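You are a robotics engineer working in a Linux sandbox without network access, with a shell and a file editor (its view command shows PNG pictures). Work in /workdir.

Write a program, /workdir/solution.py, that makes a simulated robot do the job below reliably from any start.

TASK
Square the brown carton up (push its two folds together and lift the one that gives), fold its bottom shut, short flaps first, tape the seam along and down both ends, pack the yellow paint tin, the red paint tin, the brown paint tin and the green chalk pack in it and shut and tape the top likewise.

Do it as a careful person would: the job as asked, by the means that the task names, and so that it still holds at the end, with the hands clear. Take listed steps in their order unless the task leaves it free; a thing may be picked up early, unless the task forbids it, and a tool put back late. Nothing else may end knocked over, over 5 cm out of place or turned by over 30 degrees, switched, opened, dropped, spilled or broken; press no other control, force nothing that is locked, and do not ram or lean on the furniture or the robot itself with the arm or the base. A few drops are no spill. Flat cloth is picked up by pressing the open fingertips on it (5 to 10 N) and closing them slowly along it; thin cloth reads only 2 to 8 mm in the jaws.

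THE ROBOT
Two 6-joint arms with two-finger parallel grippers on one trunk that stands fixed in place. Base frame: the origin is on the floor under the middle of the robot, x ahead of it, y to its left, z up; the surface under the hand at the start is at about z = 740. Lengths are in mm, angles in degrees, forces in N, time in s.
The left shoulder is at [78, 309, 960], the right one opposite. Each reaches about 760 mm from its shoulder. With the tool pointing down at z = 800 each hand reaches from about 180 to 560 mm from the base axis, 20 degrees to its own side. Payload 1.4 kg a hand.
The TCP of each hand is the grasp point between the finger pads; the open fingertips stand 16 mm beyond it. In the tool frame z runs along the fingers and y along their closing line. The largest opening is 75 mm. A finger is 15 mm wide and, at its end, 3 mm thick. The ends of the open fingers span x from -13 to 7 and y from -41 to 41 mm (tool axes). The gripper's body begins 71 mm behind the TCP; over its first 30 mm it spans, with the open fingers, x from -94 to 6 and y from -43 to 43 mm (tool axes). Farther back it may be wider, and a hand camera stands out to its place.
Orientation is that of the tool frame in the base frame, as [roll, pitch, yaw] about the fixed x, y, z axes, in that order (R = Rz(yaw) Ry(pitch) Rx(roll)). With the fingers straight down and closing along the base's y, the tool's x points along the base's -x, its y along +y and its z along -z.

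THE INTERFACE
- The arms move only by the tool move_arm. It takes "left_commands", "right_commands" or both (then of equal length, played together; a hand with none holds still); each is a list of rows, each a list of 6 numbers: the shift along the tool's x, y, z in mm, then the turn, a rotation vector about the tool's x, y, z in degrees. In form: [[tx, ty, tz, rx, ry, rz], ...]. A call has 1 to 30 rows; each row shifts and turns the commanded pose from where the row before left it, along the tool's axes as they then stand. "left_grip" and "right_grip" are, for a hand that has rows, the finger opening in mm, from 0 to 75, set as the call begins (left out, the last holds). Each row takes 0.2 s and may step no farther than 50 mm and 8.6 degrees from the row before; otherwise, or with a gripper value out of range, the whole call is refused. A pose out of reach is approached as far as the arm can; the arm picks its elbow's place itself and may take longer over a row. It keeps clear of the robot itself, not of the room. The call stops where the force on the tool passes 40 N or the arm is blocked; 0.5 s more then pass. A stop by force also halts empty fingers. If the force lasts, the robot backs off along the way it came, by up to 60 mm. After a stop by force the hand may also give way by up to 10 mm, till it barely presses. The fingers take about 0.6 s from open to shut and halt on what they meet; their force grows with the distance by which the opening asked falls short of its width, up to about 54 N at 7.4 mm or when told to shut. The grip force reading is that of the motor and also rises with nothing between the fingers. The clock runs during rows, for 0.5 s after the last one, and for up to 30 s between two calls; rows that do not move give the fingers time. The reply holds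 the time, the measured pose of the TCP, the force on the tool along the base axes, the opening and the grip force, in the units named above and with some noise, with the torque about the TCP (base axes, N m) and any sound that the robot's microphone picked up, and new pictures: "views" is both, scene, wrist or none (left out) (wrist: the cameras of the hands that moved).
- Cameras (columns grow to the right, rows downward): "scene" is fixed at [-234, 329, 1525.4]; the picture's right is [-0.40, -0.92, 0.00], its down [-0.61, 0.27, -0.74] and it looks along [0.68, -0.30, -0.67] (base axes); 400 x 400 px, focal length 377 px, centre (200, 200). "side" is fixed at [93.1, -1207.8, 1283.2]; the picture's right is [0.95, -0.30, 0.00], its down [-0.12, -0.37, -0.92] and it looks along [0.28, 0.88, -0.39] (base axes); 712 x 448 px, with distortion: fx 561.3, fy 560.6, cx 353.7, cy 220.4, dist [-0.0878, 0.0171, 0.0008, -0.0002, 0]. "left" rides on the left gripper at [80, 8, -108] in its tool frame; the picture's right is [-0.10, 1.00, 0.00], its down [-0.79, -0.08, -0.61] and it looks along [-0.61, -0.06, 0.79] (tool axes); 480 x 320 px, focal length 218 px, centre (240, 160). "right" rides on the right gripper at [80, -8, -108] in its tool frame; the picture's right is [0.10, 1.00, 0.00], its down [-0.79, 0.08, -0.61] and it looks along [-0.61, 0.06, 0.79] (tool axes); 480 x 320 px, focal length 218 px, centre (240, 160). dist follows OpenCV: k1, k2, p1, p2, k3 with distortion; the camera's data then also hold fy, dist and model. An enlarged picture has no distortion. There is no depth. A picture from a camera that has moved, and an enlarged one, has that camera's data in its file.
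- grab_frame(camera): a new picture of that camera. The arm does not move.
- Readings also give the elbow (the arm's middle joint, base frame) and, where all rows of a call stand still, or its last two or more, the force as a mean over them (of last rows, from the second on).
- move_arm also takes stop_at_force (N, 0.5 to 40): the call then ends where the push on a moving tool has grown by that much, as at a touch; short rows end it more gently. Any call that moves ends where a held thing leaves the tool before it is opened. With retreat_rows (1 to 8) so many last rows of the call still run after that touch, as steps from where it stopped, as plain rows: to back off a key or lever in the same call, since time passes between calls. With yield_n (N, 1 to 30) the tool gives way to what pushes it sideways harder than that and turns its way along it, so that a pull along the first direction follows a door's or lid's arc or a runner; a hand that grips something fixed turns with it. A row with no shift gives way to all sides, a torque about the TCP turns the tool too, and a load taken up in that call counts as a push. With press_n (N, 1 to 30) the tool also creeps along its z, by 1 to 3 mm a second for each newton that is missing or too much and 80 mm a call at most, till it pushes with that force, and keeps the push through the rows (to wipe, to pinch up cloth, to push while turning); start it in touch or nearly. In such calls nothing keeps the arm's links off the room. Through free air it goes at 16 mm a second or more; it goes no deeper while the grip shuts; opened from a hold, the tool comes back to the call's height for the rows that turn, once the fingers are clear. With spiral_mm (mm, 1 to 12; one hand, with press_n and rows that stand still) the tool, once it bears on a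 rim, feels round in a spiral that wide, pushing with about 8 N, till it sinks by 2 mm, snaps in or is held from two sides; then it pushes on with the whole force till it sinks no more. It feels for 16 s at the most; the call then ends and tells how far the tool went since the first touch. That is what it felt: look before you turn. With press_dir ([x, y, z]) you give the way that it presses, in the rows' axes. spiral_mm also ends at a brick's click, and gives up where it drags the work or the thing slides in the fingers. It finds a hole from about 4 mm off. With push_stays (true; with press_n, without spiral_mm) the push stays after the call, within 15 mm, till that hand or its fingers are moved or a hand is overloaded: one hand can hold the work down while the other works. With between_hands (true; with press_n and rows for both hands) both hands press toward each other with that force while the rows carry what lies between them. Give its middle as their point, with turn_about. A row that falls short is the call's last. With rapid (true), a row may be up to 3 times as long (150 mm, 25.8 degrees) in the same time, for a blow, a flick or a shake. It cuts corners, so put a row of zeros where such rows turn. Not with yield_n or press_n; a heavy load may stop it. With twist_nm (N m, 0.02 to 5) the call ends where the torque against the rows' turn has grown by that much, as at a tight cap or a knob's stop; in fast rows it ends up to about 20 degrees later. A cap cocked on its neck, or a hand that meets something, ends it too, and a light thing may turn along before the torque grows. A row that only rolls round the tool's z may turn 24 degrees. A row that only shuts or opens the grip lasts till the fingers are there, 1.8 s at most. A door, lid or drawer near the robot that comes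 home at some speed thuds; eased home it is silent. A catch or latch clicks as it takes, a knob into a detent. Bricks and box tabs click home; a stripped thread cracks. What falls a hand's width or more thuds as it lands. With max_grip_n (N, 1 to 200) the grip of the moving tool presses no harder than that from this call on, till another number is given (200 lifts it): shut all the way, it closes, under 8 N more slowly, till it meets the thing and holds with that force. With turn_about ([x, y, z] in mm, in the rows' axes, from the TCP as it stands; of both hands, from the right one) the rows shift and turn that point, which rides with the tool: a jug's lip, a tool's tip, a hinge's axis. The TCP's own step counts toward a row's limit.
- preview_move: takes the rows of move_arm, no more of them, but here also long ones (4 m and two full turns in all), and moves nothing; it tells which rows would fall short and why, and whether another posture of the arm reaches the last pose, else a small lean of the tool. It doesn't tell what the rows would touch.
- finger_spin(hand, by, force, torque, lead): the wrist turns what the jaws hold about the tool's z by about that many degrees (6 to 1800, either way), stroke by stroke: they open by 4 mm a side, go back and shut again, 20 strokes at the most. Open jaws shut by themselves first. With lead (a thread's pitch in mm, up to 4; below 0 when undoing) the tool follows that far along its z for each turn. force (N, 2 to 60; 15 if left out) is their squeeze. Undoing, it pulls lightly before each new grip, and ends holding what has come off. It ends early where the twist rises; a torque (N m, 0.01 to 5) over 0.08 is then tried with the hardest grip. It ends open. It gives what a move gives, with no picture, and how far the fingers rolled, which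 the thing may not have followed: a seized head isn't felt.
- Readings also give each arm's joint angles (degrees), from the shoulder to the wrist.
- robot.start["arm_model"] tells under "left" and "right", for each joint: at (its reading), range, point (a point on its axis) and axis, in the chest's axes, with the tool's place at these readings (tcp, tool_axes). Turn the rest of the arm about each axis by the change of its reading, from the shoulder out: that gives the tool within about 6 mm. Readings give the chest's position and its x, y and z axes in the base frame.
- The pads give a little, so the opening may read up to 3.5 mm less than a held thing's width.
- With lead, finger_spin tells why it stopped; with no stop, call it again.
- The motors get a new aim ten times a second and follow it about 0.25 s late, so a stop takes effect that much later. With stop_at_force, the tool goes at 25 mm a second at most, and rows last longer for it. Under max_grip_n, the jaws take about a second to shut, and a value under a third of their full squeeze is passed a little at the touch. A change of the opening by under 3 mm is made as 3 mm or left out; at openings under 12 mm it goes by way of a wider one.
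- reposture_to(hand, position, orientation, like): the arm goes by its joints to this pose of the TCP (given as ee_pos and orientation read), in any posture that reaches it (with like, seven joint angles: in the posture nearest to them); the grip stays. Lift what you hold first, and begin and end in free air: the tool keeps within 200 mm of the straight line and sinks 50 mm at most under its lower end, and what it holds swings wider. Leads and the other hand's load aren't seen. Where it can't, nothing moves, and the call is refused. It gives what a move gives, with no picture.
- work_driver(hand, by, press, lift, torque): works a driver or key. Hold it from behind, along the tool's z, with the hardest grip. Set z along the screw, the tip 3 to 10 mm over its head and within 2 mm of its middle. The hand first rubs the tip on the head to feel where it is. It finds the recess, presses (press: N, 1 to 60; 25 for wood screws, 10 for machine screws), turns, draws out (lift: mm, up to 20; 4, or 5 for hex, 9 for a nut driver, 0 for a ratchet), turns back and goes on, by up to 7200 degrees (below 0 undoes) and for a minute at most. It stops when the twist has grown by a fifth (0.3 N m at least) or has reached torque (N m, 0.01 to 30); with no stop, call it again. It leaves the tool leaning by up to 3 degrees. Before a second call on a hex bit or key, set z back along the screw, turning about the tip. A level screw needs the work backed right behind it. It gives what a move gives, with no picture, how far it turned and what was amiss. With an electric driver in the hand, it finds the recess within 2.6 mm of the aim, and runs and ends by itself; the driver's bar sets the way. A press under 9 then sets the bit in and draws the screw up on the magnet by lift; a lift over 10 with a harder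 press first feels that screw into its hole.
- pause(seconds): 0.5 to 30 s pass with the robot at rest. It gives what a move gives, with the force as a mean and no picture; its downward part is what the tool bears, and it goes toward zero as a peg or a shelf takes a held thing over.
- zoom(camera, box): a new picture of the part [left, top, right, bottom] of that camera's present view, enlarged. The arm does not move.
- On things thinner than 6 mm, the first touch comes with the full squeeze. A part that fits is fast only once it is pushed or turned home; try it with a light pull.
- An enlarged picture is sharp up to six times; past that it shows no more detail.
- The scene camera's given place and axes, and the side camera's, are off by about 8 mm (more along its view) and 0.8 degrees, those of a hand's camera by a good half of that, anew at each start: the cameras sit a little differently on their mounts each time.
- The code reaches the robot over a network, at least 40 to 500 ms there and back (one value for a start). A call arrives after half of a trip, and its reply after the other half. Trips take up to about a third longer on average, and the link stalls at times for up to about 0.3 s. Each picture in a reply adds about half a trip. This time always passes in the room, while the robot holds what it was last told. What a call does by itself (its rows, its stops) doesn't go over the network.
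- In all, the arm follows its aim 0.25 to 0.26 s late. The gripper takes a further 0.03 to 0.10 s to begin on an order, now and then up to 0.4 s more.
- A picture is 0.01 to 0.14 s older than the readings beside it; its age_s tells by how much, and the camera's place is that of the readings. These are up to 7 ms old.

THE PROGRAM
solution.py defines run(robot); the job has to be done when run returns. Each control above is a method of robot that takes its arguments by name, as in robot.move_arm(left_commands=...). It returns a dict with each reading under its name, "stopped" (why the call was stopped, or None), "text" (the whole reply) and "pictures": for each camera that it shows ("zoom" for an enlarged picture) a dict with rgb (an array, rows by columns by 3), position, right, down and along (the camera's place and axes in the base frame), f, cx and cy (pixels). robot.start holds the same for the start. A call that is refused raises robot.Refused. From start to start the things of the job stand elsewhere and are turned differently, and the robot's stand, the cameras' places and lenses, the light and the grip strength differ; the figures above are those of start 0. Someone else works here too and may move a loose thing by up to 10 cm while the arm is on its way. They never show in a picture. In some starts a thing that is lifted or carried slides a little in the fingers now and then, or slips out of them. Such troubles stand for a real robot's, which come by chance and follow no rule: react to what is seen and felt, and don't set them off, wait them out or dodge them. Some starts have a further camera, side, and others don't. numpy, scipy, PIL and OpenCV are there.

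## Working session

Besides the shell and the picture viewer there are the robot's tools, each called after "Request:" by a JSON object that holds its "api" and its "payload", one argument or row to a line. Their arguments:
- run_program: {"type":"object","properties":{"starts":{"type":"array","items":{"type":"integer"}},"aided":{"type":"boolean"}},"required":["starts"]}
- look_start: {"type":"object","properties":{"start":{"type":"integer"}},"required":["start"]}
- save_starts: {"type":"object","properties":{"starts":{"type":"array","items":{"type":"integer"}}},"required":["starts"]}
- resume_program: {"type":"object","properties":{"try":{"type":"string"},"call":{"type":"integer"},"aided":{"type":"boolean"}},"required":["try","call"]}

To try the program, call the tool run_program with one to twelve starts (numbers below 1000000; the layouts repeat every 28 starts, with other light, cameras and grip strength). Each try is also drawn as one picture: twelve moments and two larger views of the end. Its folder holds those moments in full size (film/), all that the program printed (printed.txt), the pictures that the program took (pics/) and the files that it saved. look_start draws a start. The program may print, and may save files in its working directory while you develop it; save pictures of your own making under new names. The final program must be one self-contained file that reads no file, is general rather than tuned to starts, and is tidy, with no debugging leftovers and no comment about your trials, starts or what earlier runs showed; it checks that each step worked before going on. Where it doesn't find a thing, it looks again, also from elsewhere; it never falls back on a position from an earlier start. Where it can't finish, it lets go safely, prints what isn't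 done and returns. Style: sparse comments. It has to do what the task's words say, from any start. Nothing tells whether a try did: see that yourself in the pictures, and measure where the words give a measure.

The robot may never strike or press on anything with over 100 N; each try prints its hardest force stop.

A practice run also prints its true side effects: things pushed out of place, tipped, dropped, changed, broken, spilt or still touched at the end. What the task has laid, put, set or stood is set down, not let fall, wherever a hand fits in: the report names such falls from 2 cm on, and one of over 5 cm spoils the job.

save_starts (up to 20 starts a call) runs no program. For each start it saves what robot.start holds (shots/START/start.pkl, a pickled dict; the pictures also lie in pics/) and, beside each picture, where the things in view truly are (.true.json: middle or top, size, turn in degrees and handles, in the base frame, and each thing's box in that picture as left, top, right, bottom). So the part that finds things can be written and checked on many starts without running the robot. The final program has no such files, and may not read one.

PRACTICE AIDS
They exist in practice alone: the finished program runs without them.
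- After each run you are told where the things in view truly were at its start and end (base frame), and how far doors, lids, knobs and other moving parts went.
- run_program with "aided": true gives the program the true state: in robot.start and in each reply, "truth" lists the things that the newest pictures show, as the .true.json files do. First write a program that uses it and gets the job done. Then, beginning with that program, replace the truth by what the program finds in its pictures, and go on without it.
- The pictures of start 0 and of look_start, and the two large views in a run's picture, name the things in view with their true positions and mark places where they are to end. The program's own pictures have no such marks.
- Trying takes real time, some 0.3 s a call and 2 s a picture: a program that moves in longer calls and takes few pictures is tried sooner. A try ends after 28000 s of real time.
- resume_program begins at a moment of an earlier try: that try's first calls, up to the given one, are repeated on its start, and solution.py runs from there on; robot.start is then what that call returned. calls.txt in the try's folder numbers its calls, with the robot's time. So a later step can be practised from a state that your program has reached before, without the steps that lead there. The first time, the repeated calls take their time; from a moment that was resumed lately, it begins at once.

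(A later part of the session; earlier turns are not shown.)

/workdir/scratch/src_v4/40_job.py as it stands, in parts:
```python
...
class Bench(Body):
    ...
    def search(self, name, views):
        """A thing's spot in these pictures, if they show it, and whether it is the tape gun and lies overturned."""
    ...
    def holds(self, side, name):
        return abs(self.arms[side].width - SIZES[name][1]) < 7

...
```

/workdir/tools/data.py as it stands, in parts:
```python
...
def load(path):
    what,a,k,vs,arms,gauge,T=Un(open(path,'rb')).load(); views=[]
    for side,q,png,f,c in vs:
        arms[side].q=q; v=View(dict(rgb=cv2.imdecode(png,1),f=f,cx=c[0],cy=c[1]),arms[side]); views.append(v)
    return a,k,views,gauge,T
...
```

```bash
cd /workdir; cat > scratch/mm.py <<'E'
import cv2,numpy as np,glob
t=[]
for n in (1042,1045,1066,1146,1149,1171,1251,1255,1278,1358,1361,1384,1465,1468,1471):
    p=glob.glob(f'runs/137_start168/pics/{n}_*.png')[0]; im=cv2.imread(p)[:260]
    cv2.putText(im,p.split('/')[-1],(4,16),0,0.5,(0,0,255),1); t.append(im)
cv2.imwrite('scratch/a.png',np.vstack([np.hstack(t[k:k+3]) for k in range(0,len(t),3)]))
E
python scratch/mm.py; sed -n '/^class Roller/,/^class Job/p' solution.py | head -120; sed -n '/def run_tape/,/def turn_over/p' solution.py | head -70; grep -n "def tape_shown" -A22 solution.py
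```

```text
class Roller:
    """Leads the tape gun's roller along the carton, learning where the surface is from how the arm gives."""

    def __init__(self, bench, rim):
        self.bench, self.rim, self.grip = bench, rim, bench.grips['right'][1]
        self.shift, self.pull, self.got, self.heard = np.zeros(3), 0.0, -TAPE_END, ''

    def pose(self, distance, lean, force, out=0):
        point, normal, run = track(distance)
        pose = rolling(self.rim, point + self.shift + normal * (out - force), lean, self.grip)
        return pose.pushing(self.rim.R @ (self.pull * run - force * normal), self.grip.inverse()(ROLLER))

    def roll(self, distance, force, lean=None, left=None):
        """Returns how far the roller stays behind. Where it has sprung ahead, it is not led back over the tape."""
        distance = np.clip(self.got - 12, distance, TAPE_END)
        lean = gun_lean(distance) if lean is None else lean
        self.bench.move(left, self.pose(distance, lean, force), step=6, swing=3)
        self.heard += str(self.bench.reply.get('heard') or '')
        point = (self.rim.inverse() @ self.bench.right.pose @ self.grip.inverse())(ROLLER) - self.shift * (1, 0, 1)
        got = self.got = distance_on_track(point)
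        on_track, normal, _ = track(got)
        above = (point - on_track) @ normal + force
        if not -80 < distance - got < 45 or abs(above) > 30:
            raise Trouble('the roller has left the carton')
        self.pull = np.clip(self.pull + 0.08 * (distance - got), -1, 4 if force > 3 else 1.2)
        self.shift = self.shift + normal * above * (force > 3) - V(0, 0.5 * point[1], 0)
        return distance - got

    def round_edge(self, *distances):
        for distance in distances:
            behind = self.roll(distance, 1.5)
        for _ in range(6):
            if behind < 3:
                return
            self.shift += min(behind / 4, 5) * track(distances[-1])[1]
            behind = self.roll(distances[-1], 1.5)
        raise Trouble('the roller does not get round the edge')


class Job(Bench):
    def run_tape(self, carton):
        roller = Roller(self, carton.rim)
        self.travel('right', roller.pose(-TAPE_END, 0, 0, 29))
        self.settle('right')
        roller.grip = find_grip(self.snap('right'), roller.grip, (3, 1, 1, 10))
        self.grips['right'] = 'gun', roller.grip
        if min(slack(self.right.joints(roller.pose(d, gun_lean(d), 0))) for d in (-TAPE_END, -120, TAPE_END)) < -2.5:
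            raise Trouble('the tape gun has slipped too far in the hand')
        self.travel('left', on_both_long_flaps(carton, 80), 75)
        self.settle('left')
        presses = [(42, 3, 75), (25, 9, 60), (12, 11, 45)] if min(carton.upper) < 80 else [(12, 0, 45)]
        for z, force, opening in presses + [(3, 12, 45)]:
            self.move(left=on_both_long_flaps(carton, z, force), left_grip=opening, step=5)
        self.move(right=roller.pose(-TAPE_END, 0, 0, 4), step=5)
        self.settle('right')
        roller.roll(-TAPE_END, 7)
        roller.pull = 0.8
        for distance in (10, 20, 30, 38):
            roller.roll(distance - TAPE_END, 7)
        if 'rip' not in roller.heard:
            raise Trouble('the tape does not take hold')
        roller.round_edge(-130, -120, -110, -100, -88)
        for distance in (-88, -76, -63, -50, -35):
            roller.roll(distance, 7)
        away = on_both_long_flaps(carton, 20)
        self.move(left=[on_both_long_flaps(carton, 4), away, away.moved(carton.rim.R @ V(-100, 60, 50))])
        self.expected = [replace(carton, upper=CLOSED)]
        self.blocks['carton'] = self.expected[0].block
        self.travel('left', Pose((330, 330, 1000), hand(-30, 30)), 0)
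        for distance in (-20, -5, 10, 25, 40, 55, 70, 82):
            roller.roll(distance, 7)
        self.travel('left', beside_seam(carton, 35))
        self.settle('left')
        self.move(left=[beside_seam(carton, 8), beside_seam(carton, 4, 18)], step=8)
        roller.roll(90, 7)
        roller.round_edge(95, 105, 115, 125, 137)
        roller.shift[2] = 0
        for distance in (137, 146, 155, 164, TAPE_END):
            roller.roll(distance, 6, left=beside_seam(carton, 4, 18, 4))
        for lean in range(52, 27, -6):
            roller.roll(TAPE_END - 3, 5, lean)
            if lean < 45 and roller.heard.endswith('snap'):
                break
        roller.pull, lean = 0, min(lean, 40)
        self.move(beside_seam(carton, 4, 18), roller.pose(TAPE_END, lean, 0, 20), step=5)
        lifted = roller.pose(TAPE_END, lean, 0, 25).moved(0, 0, 70)
        self.move([beside_seam(carton, 4), beside_seam(carton, 35)], lifted, step=10)

    def tipping(self, carton, spot):
        """The hold and the frames that tip the carton away from the robot by a quarter turn.

        It swings between the fingertips, so it is held where it will hang well off the balance on any of its edges.
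        """
        way = between(carton, carton.at(spot, roll=carton.roll + 90), 7)
        hold = (54, 118, (-36, 0)) if carton.roll == 0 else (54, 30, (-22, -28))
        return hold, way, [carton.frame] + [c.frame.moved(0, 0, 15) for c in way] + [way[-1].frame]

    def turning_room(self, carton):
        for roll in range(int(carton.roll), 91, 90):
            hold, way, frames = self.tipping(replace(carton, roll=roll), carton.spot)
            for tipped, frame, out in zip(way[::3], frames[::4], (25, 0, 25)):
                yield self.footing(tipped) + 3
                for side in SIDE:
                    yield self.room(**{side: (astride(frame, side, *hold, out=out), SHUT)})

    def turn_over(self):
732:def tape_shown(views, rim):
733-    """How much of the seam and of each end below it differs from the card on both sides; None where no view tells."""
734-    parts = [(UP, slab(range(-90, 91, 10), [0], [3.5]))]
735-    parts += [(V(end, 0, 0), slab([103.5 * end], [0], range(-8, -37, -4))) for end in (1, -1)]
736-    for normal, line in parts:
737-        points, shares = rim(line + V(-42, -7, 7, 42)[:, None, None] * (0, 1, 0)), []
738-        for view in views:
739-            pixels = view.project(points)
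740-            shown = sample(view.shown, pixels).min(0) > 0.9
741-            if shown.mean() > 0.5 and unit(rim.inverse()(view.camera().p) - line.mean(0)) @ normal > 0.25:
742-                tone = np.log(sample(view.rgb, pixels) + 4)
743-                contrast = np.linalg.norm(tone[1:3] - (tone[0] + tone[3]) / 2, axis=2).min(0)
744-                shares.append(np.mean(contrast[shown] > 0.075))
745-        yield max(shares, default=None)
746-
747-
748-def camera_place(views):
749-    """Where a hand's camera sits in the tool frame, from where it sees the tips of the open fingers."""
750-    view = views[0]
751-    dark = cv2.resize(np.percentile([v.light for v in views], 90, axis=0), None, fx=4, fy=4) < -0.6
752-    across, sums = 0, 0
753-    for tip in V([4.8, -39.5, 13.3], [4.8, 39.5, 13.3]):
754-        x, y = np.int32(4 * view.project(view.arm.true(view.q)(tip)))
```

View /workdir/scratch/a.png

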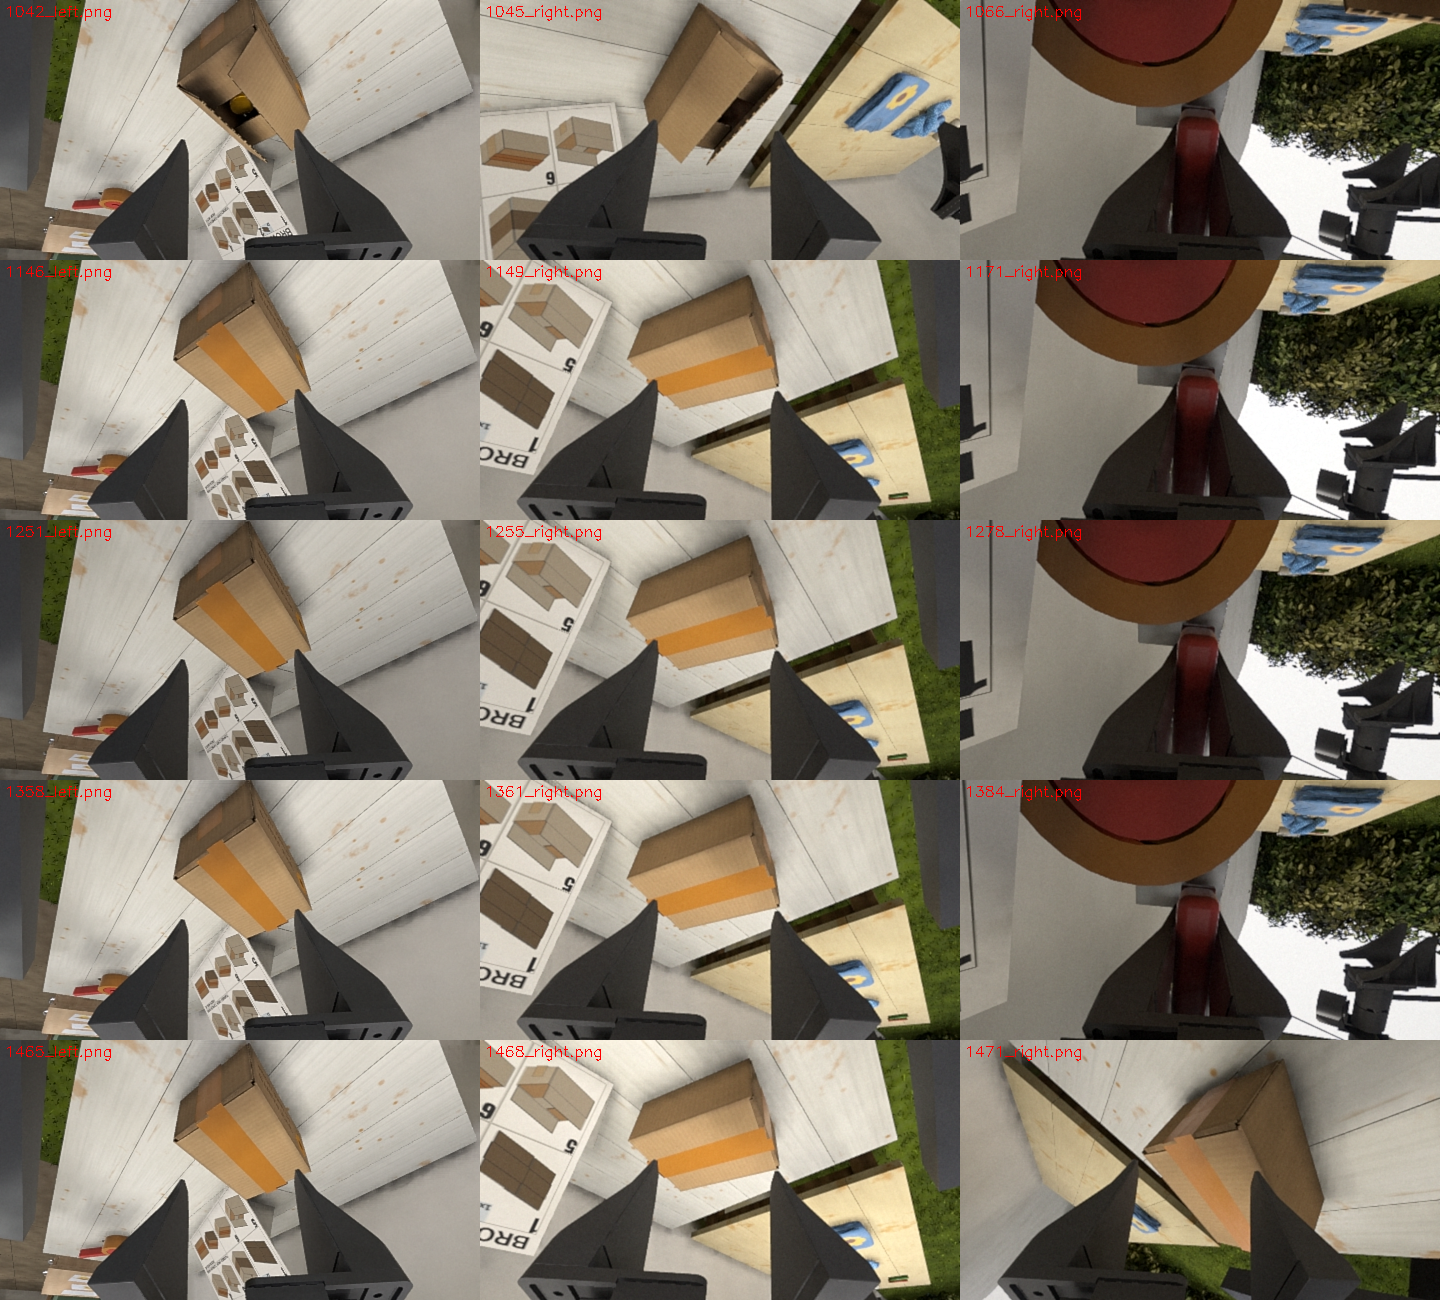

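```bash
cd /workdir; for r in runs/*_start{0,28,56,112,140,168}; do n=$(wc -l < $r/calls.txt 2>/dev/null); [ "$n" -gt 900 ] && echo $r $n; done 2>/dev/null | tail -8; cat > scratch/seq.py <<'E'
import glob,os,json,cv2,numpy as np
def num(p): return int(os.path.basename(p).split('_')[0])
S=[139,154]+list(range(160,170)); tiles=[]
for s in S:
    ps=[p for p in sorted(glob.glob(f'runs/137_start{s}/pics/*.json'),key=num) if num(p)>0]
    seq=''; holds=[]
    for k,p in enumerate(ps):
        d=json.load(open(p)); side=p[:-5].split('_')[-1]
        up=d['along'][2]>-0.35 and side=='right' and d['position'][2]>900
        gap=num(p)-num(ps[k-1]) if k else 0
        seq+=('|' if gap>55 else '')+('G' if up else side[0])
        if gap>60 and side=='right': holds.append(k)
    print(s,len(ps),seq)
    k=holds[0]
    row=[]
    for p in (ps[k+1],ps[k+3]):
        im=cv2.resize(cv2.imread(p[:-5]+'.png')[0:240,60:420],(240,160)); cv2.putText(im,f'{s} {os.path.basename(p)[:-5]}',(4,16),0,0.5,(0,0,255),1); row.append(im)
    tiles.append(np.hstack(row))
cv2.imwrite('scratch/a.png',np.vstack([np.hstack(tiles[k:k+3]) for k in range(0,12,3)]))
E
python scratch/seq.py
```

```text
runs/108_start0 1152
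runs/109_start0 2250
runs/113_start28 1123
runs/115_start56 1572
runs/120_start56 1543
runs/131_start140 1310
runs/137_start168 1453
139 147 lllrrrlllllrrrrrrrrllllllllllrlllrrrlllllllllrrrrrrrrrlrlrlrlrlrlrlrlrlrrrrG|rlrrlrlrlrlrlrllllrllllrlllllrlllrlllllllllrlrlrlrlrlrlrlrlrrrrG|rlrrrrr
154 142 lllrrrlllllrrrrrrrrlllllllllllrlllrrrlllllllllrrrrrrrrrlrlrlrlrlrlrlrlrlrrrrG|rlrrlrlrlrlrlrlllllllrllllrlllllrllllrlrlrlrlrlrlrlrlrrrrG|rlrrrrr
160 141 lllrrrlllllrrrrrrrrlllllllllllllrlllrrrlllllllllrrrrrrrrrlrlrlrlrlrlrlrlrlrrrrG|rlrrlrlrlrlrlrllllrllllrlllllrllllrlrlrlrlrlrlrlrlrrrrG|rlrrrrr
161 147 lllrrrlllllrrrrrrrrlllllllllllllrlllrrrlllllllllrrrrrrrrrlrlrlrlrlrlrlrlrlrrrrG|rlrrlrlrlrlrlrlrlrllllrllllrlllllrllllrlrlrlrlrlrlrlrlrlrrrrG|rlrrrrr
162 146 lllrrrlllllrrrrrrrrlllllllllllllrlllrrrlllllllllrrrrrrrrrlrlrlrlrlrlrlrlrlrlrlrrrrG|rlrrlrlrlrlrlrlrllllrllllrllllrllllrlrlrlrlrlrlrlrlrrrrG|rlrrrrr
163 145 lllrrrlllllrrrrrrrrlllllllllllllrlllrrrlllllllllrrrrrrrrrlrlrlrlrlrlrlrlrlrrrrG|rlrrlrlrlrlrlrlrlrllllrllllrlllllrllllrlrlrlrlrlrlrlrlrrrrG|rlrrrrr
164 141 lllrrrlllllrrrrrrrrlllllllllllllrlllrrrlllllllllrrrrrrrrrlrlrlrlrlrlrlrlrlrrrrG|rlrrlrlrlrlrlrllllrllllrlllllrllllrlrlrlrlrlrlrlrlrrrrG|rlrrrrr
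165 137 lllrrrlllllrrrrrrrrllllllrrrlllllllllrrrrrrrrrlrlrlrlrlrlrlrlrlrrrrG|rlrrlrlrlrlrlrlrlllllllrllllrlllllrllllrlrlrlrlrlrlrlrlrlrrrrG|rlrrrrr
166 149 lllrrrlllllrrrrrrrrrrrllllllrlllllllllrlllrrrlllllllllrrrrrrrrrlrlrlrlrlrlrlrlrlrrrrG|rlrrlrlrlrlrlrlllllllrllllrllllrllllrlrlrlrlrlrlrlrlrrrrG|rlrrrrr
167 137 lllrrrlllllrrrrrrrllllllllllrlllrrrlllllllllrrrrrrrrrlrlrlrlrlrlrlrlrlrrrrG|rlrrlrlrlrlrlrllllrllllrlllllrllllrlrlrlrlrlrlrlrlrrrrG|rlrrrrr
168 172 lllrrrlllllrrrrrrrrlllllllllllllrlrlllrrrllllllllrrrrrrrrrlrlrlrlrlrlrlrlrrrrG|rlrrlrlrlrlrlrllllrllllrllllrllllrlrlrlrlrlrlrlrlrlrlrlrrrrG|rlrrrrG|rlrrrrG|rlrrrrG|rlrrrrlrrrrrr
169 145 lllrrrlllllrrrrrrrrllllllllllllllllllrlllrrrlllllllllrrrrrrrrrlrlrlrlrlrlrlrlrlrrrrG|rlrrlrlrlrlrlrllllrllllrllllrllllrlrlrlrlrlrlrlrlrrrrG|rlrrrrr
```

View /workdir/scratch/a.png

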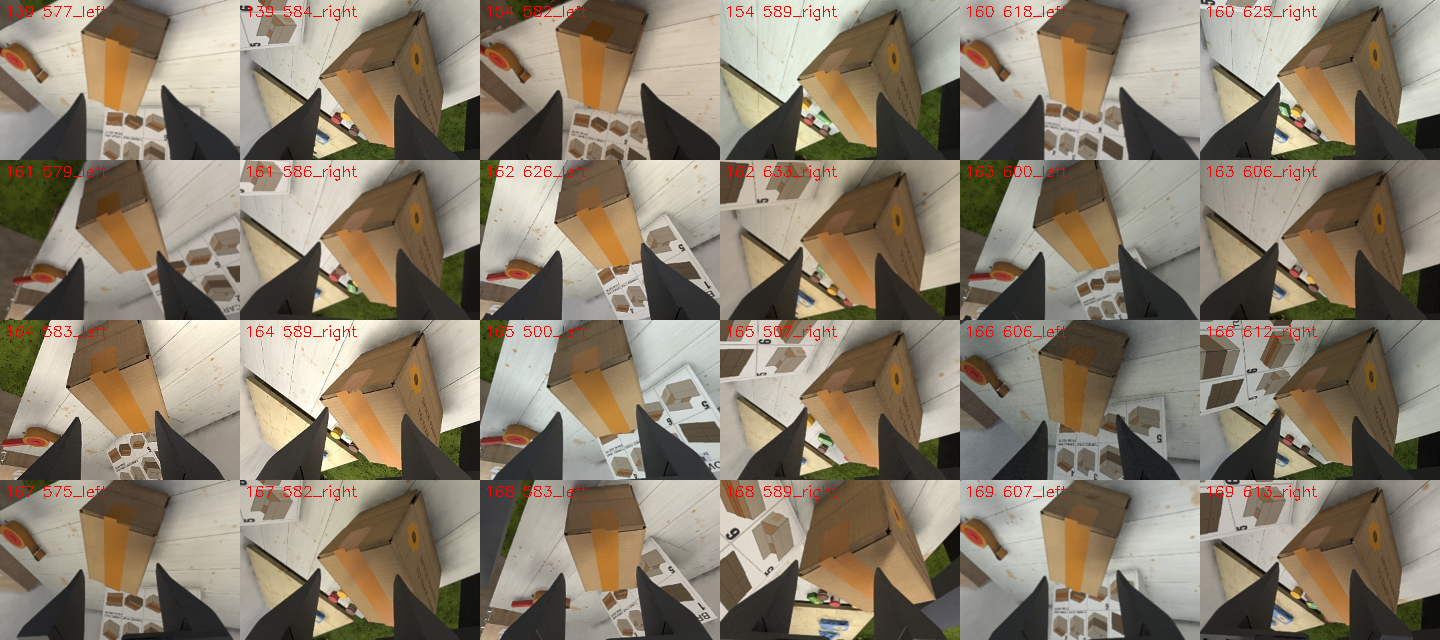

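```bash
cd /workdir; cat > scratch/mm.py <<'E'
import glob,os,cv2,numpy as np,re
def num(p): return int(os.path.basename(p).split('_')[0])
rows=[]
def row(s,sel):
    t=[]
    for p in sel[:9]:
        im=cv2.resize(cv2.imread(p)[:250,70:410],(204,150)); cv2.putText(im,f'{s} {os.path.basename(p)[:-4]}',(4,14),0,0.45,(0,0,255),1); t.append(im)
    t+=[np.zeros_like(t[0])]*(9-len(t)); rows.append(np.hstack(t))
for s in (139,154,165,166,168,169):
    ps=[p for p in sorted(glob.glob(f'runs/137_start{s}/pics/*.png'),key=num) if num(p)>0]
    seq=''.join(p.split('_')[-1][0] for p in ps)
    if s==168: row(s,ps[-11:-2]); continue
    if s==169:
        m=re.search('l{15,}',seq); row(s,ps[m.start():m.start()+9]); row(s,ps[m.start()+9:m.end()]); continue
    m=[m for m in re.finditer('l{7,}',seq) if m.start()>75][0]
    if s==139: row(s,ps[m.start()-6:m.start()])
    row(s,ps[m.start():m.end()])
cv2.imwrite('scratch/a.png',np.vstack(rows))
E
python scratch/mm.py
```

```text
(no output)
```

View /workdir/scratch/a.png

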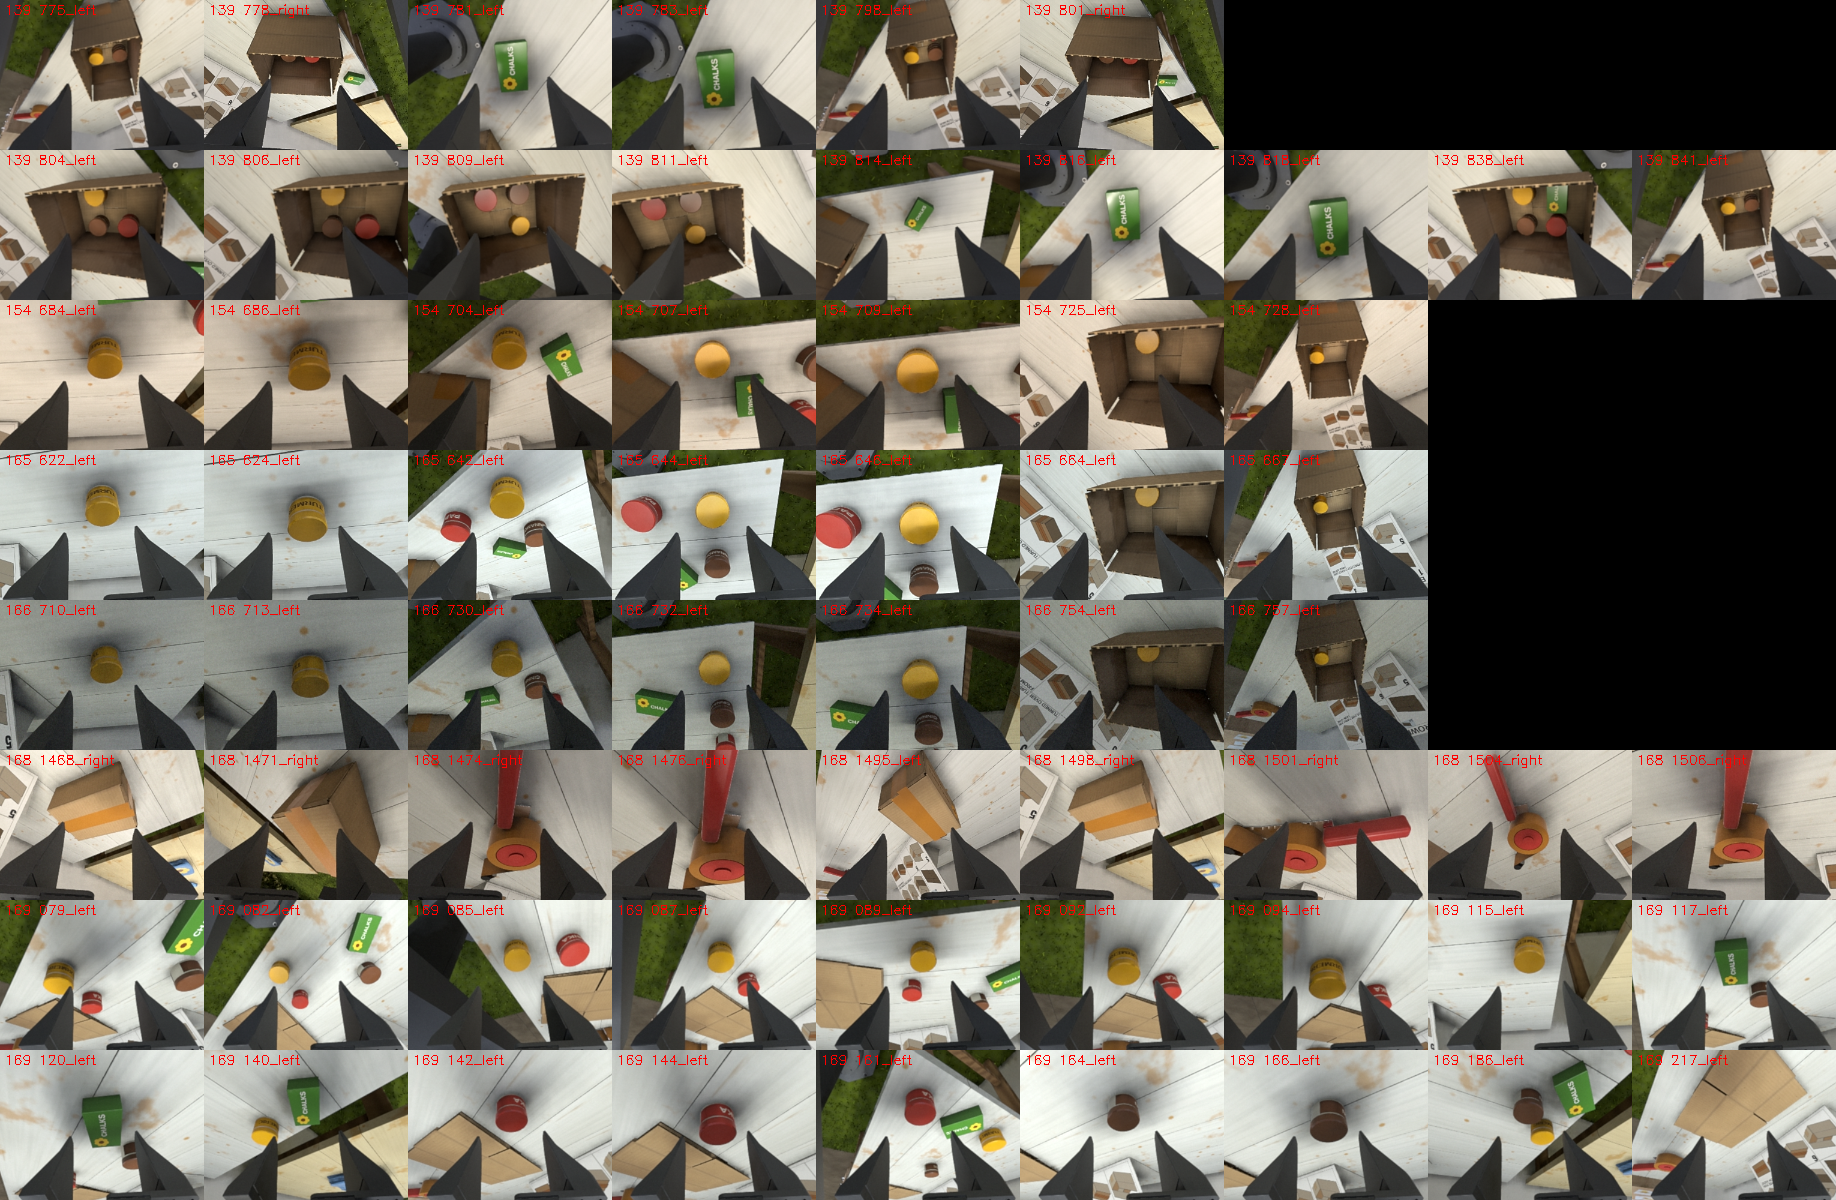

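```bash
cd /workdir; cmp solution.py runs/137_start169/solution.py && echo "identical to the tested file"; grep -n "open(\|pickle\|truth\|imwrite\|imread\|np\.load\|DEV\|TODO" solution.py; grep -n "^import\|^from" solution.py; grep -n -i "#.*\(trial\|start [0-9]\|run [0-9]\|earlier\)" solution.py; grep -c "#" solution.py; head -6 solution.py
```

```text
identical to the tested file
6:from contextlib import suppress
7:from dataclasses import dataclass, replace
8:from functools import lru_cache, partial
9:from itertools import product
11:import cv2
12:import numpy as np
13:from scipy.spatial.transform import Rotation
14
"""Squares a flat carton up, shuts and tapes its bottom, packs it, and shuts and tapes its top.

All is found in the pictures of the two hand cameras, after the arms have been calibrated on the flat carton.
Lengths are in mm, angles in degrees, forces in N.
"""
from contextlib import suppress
```

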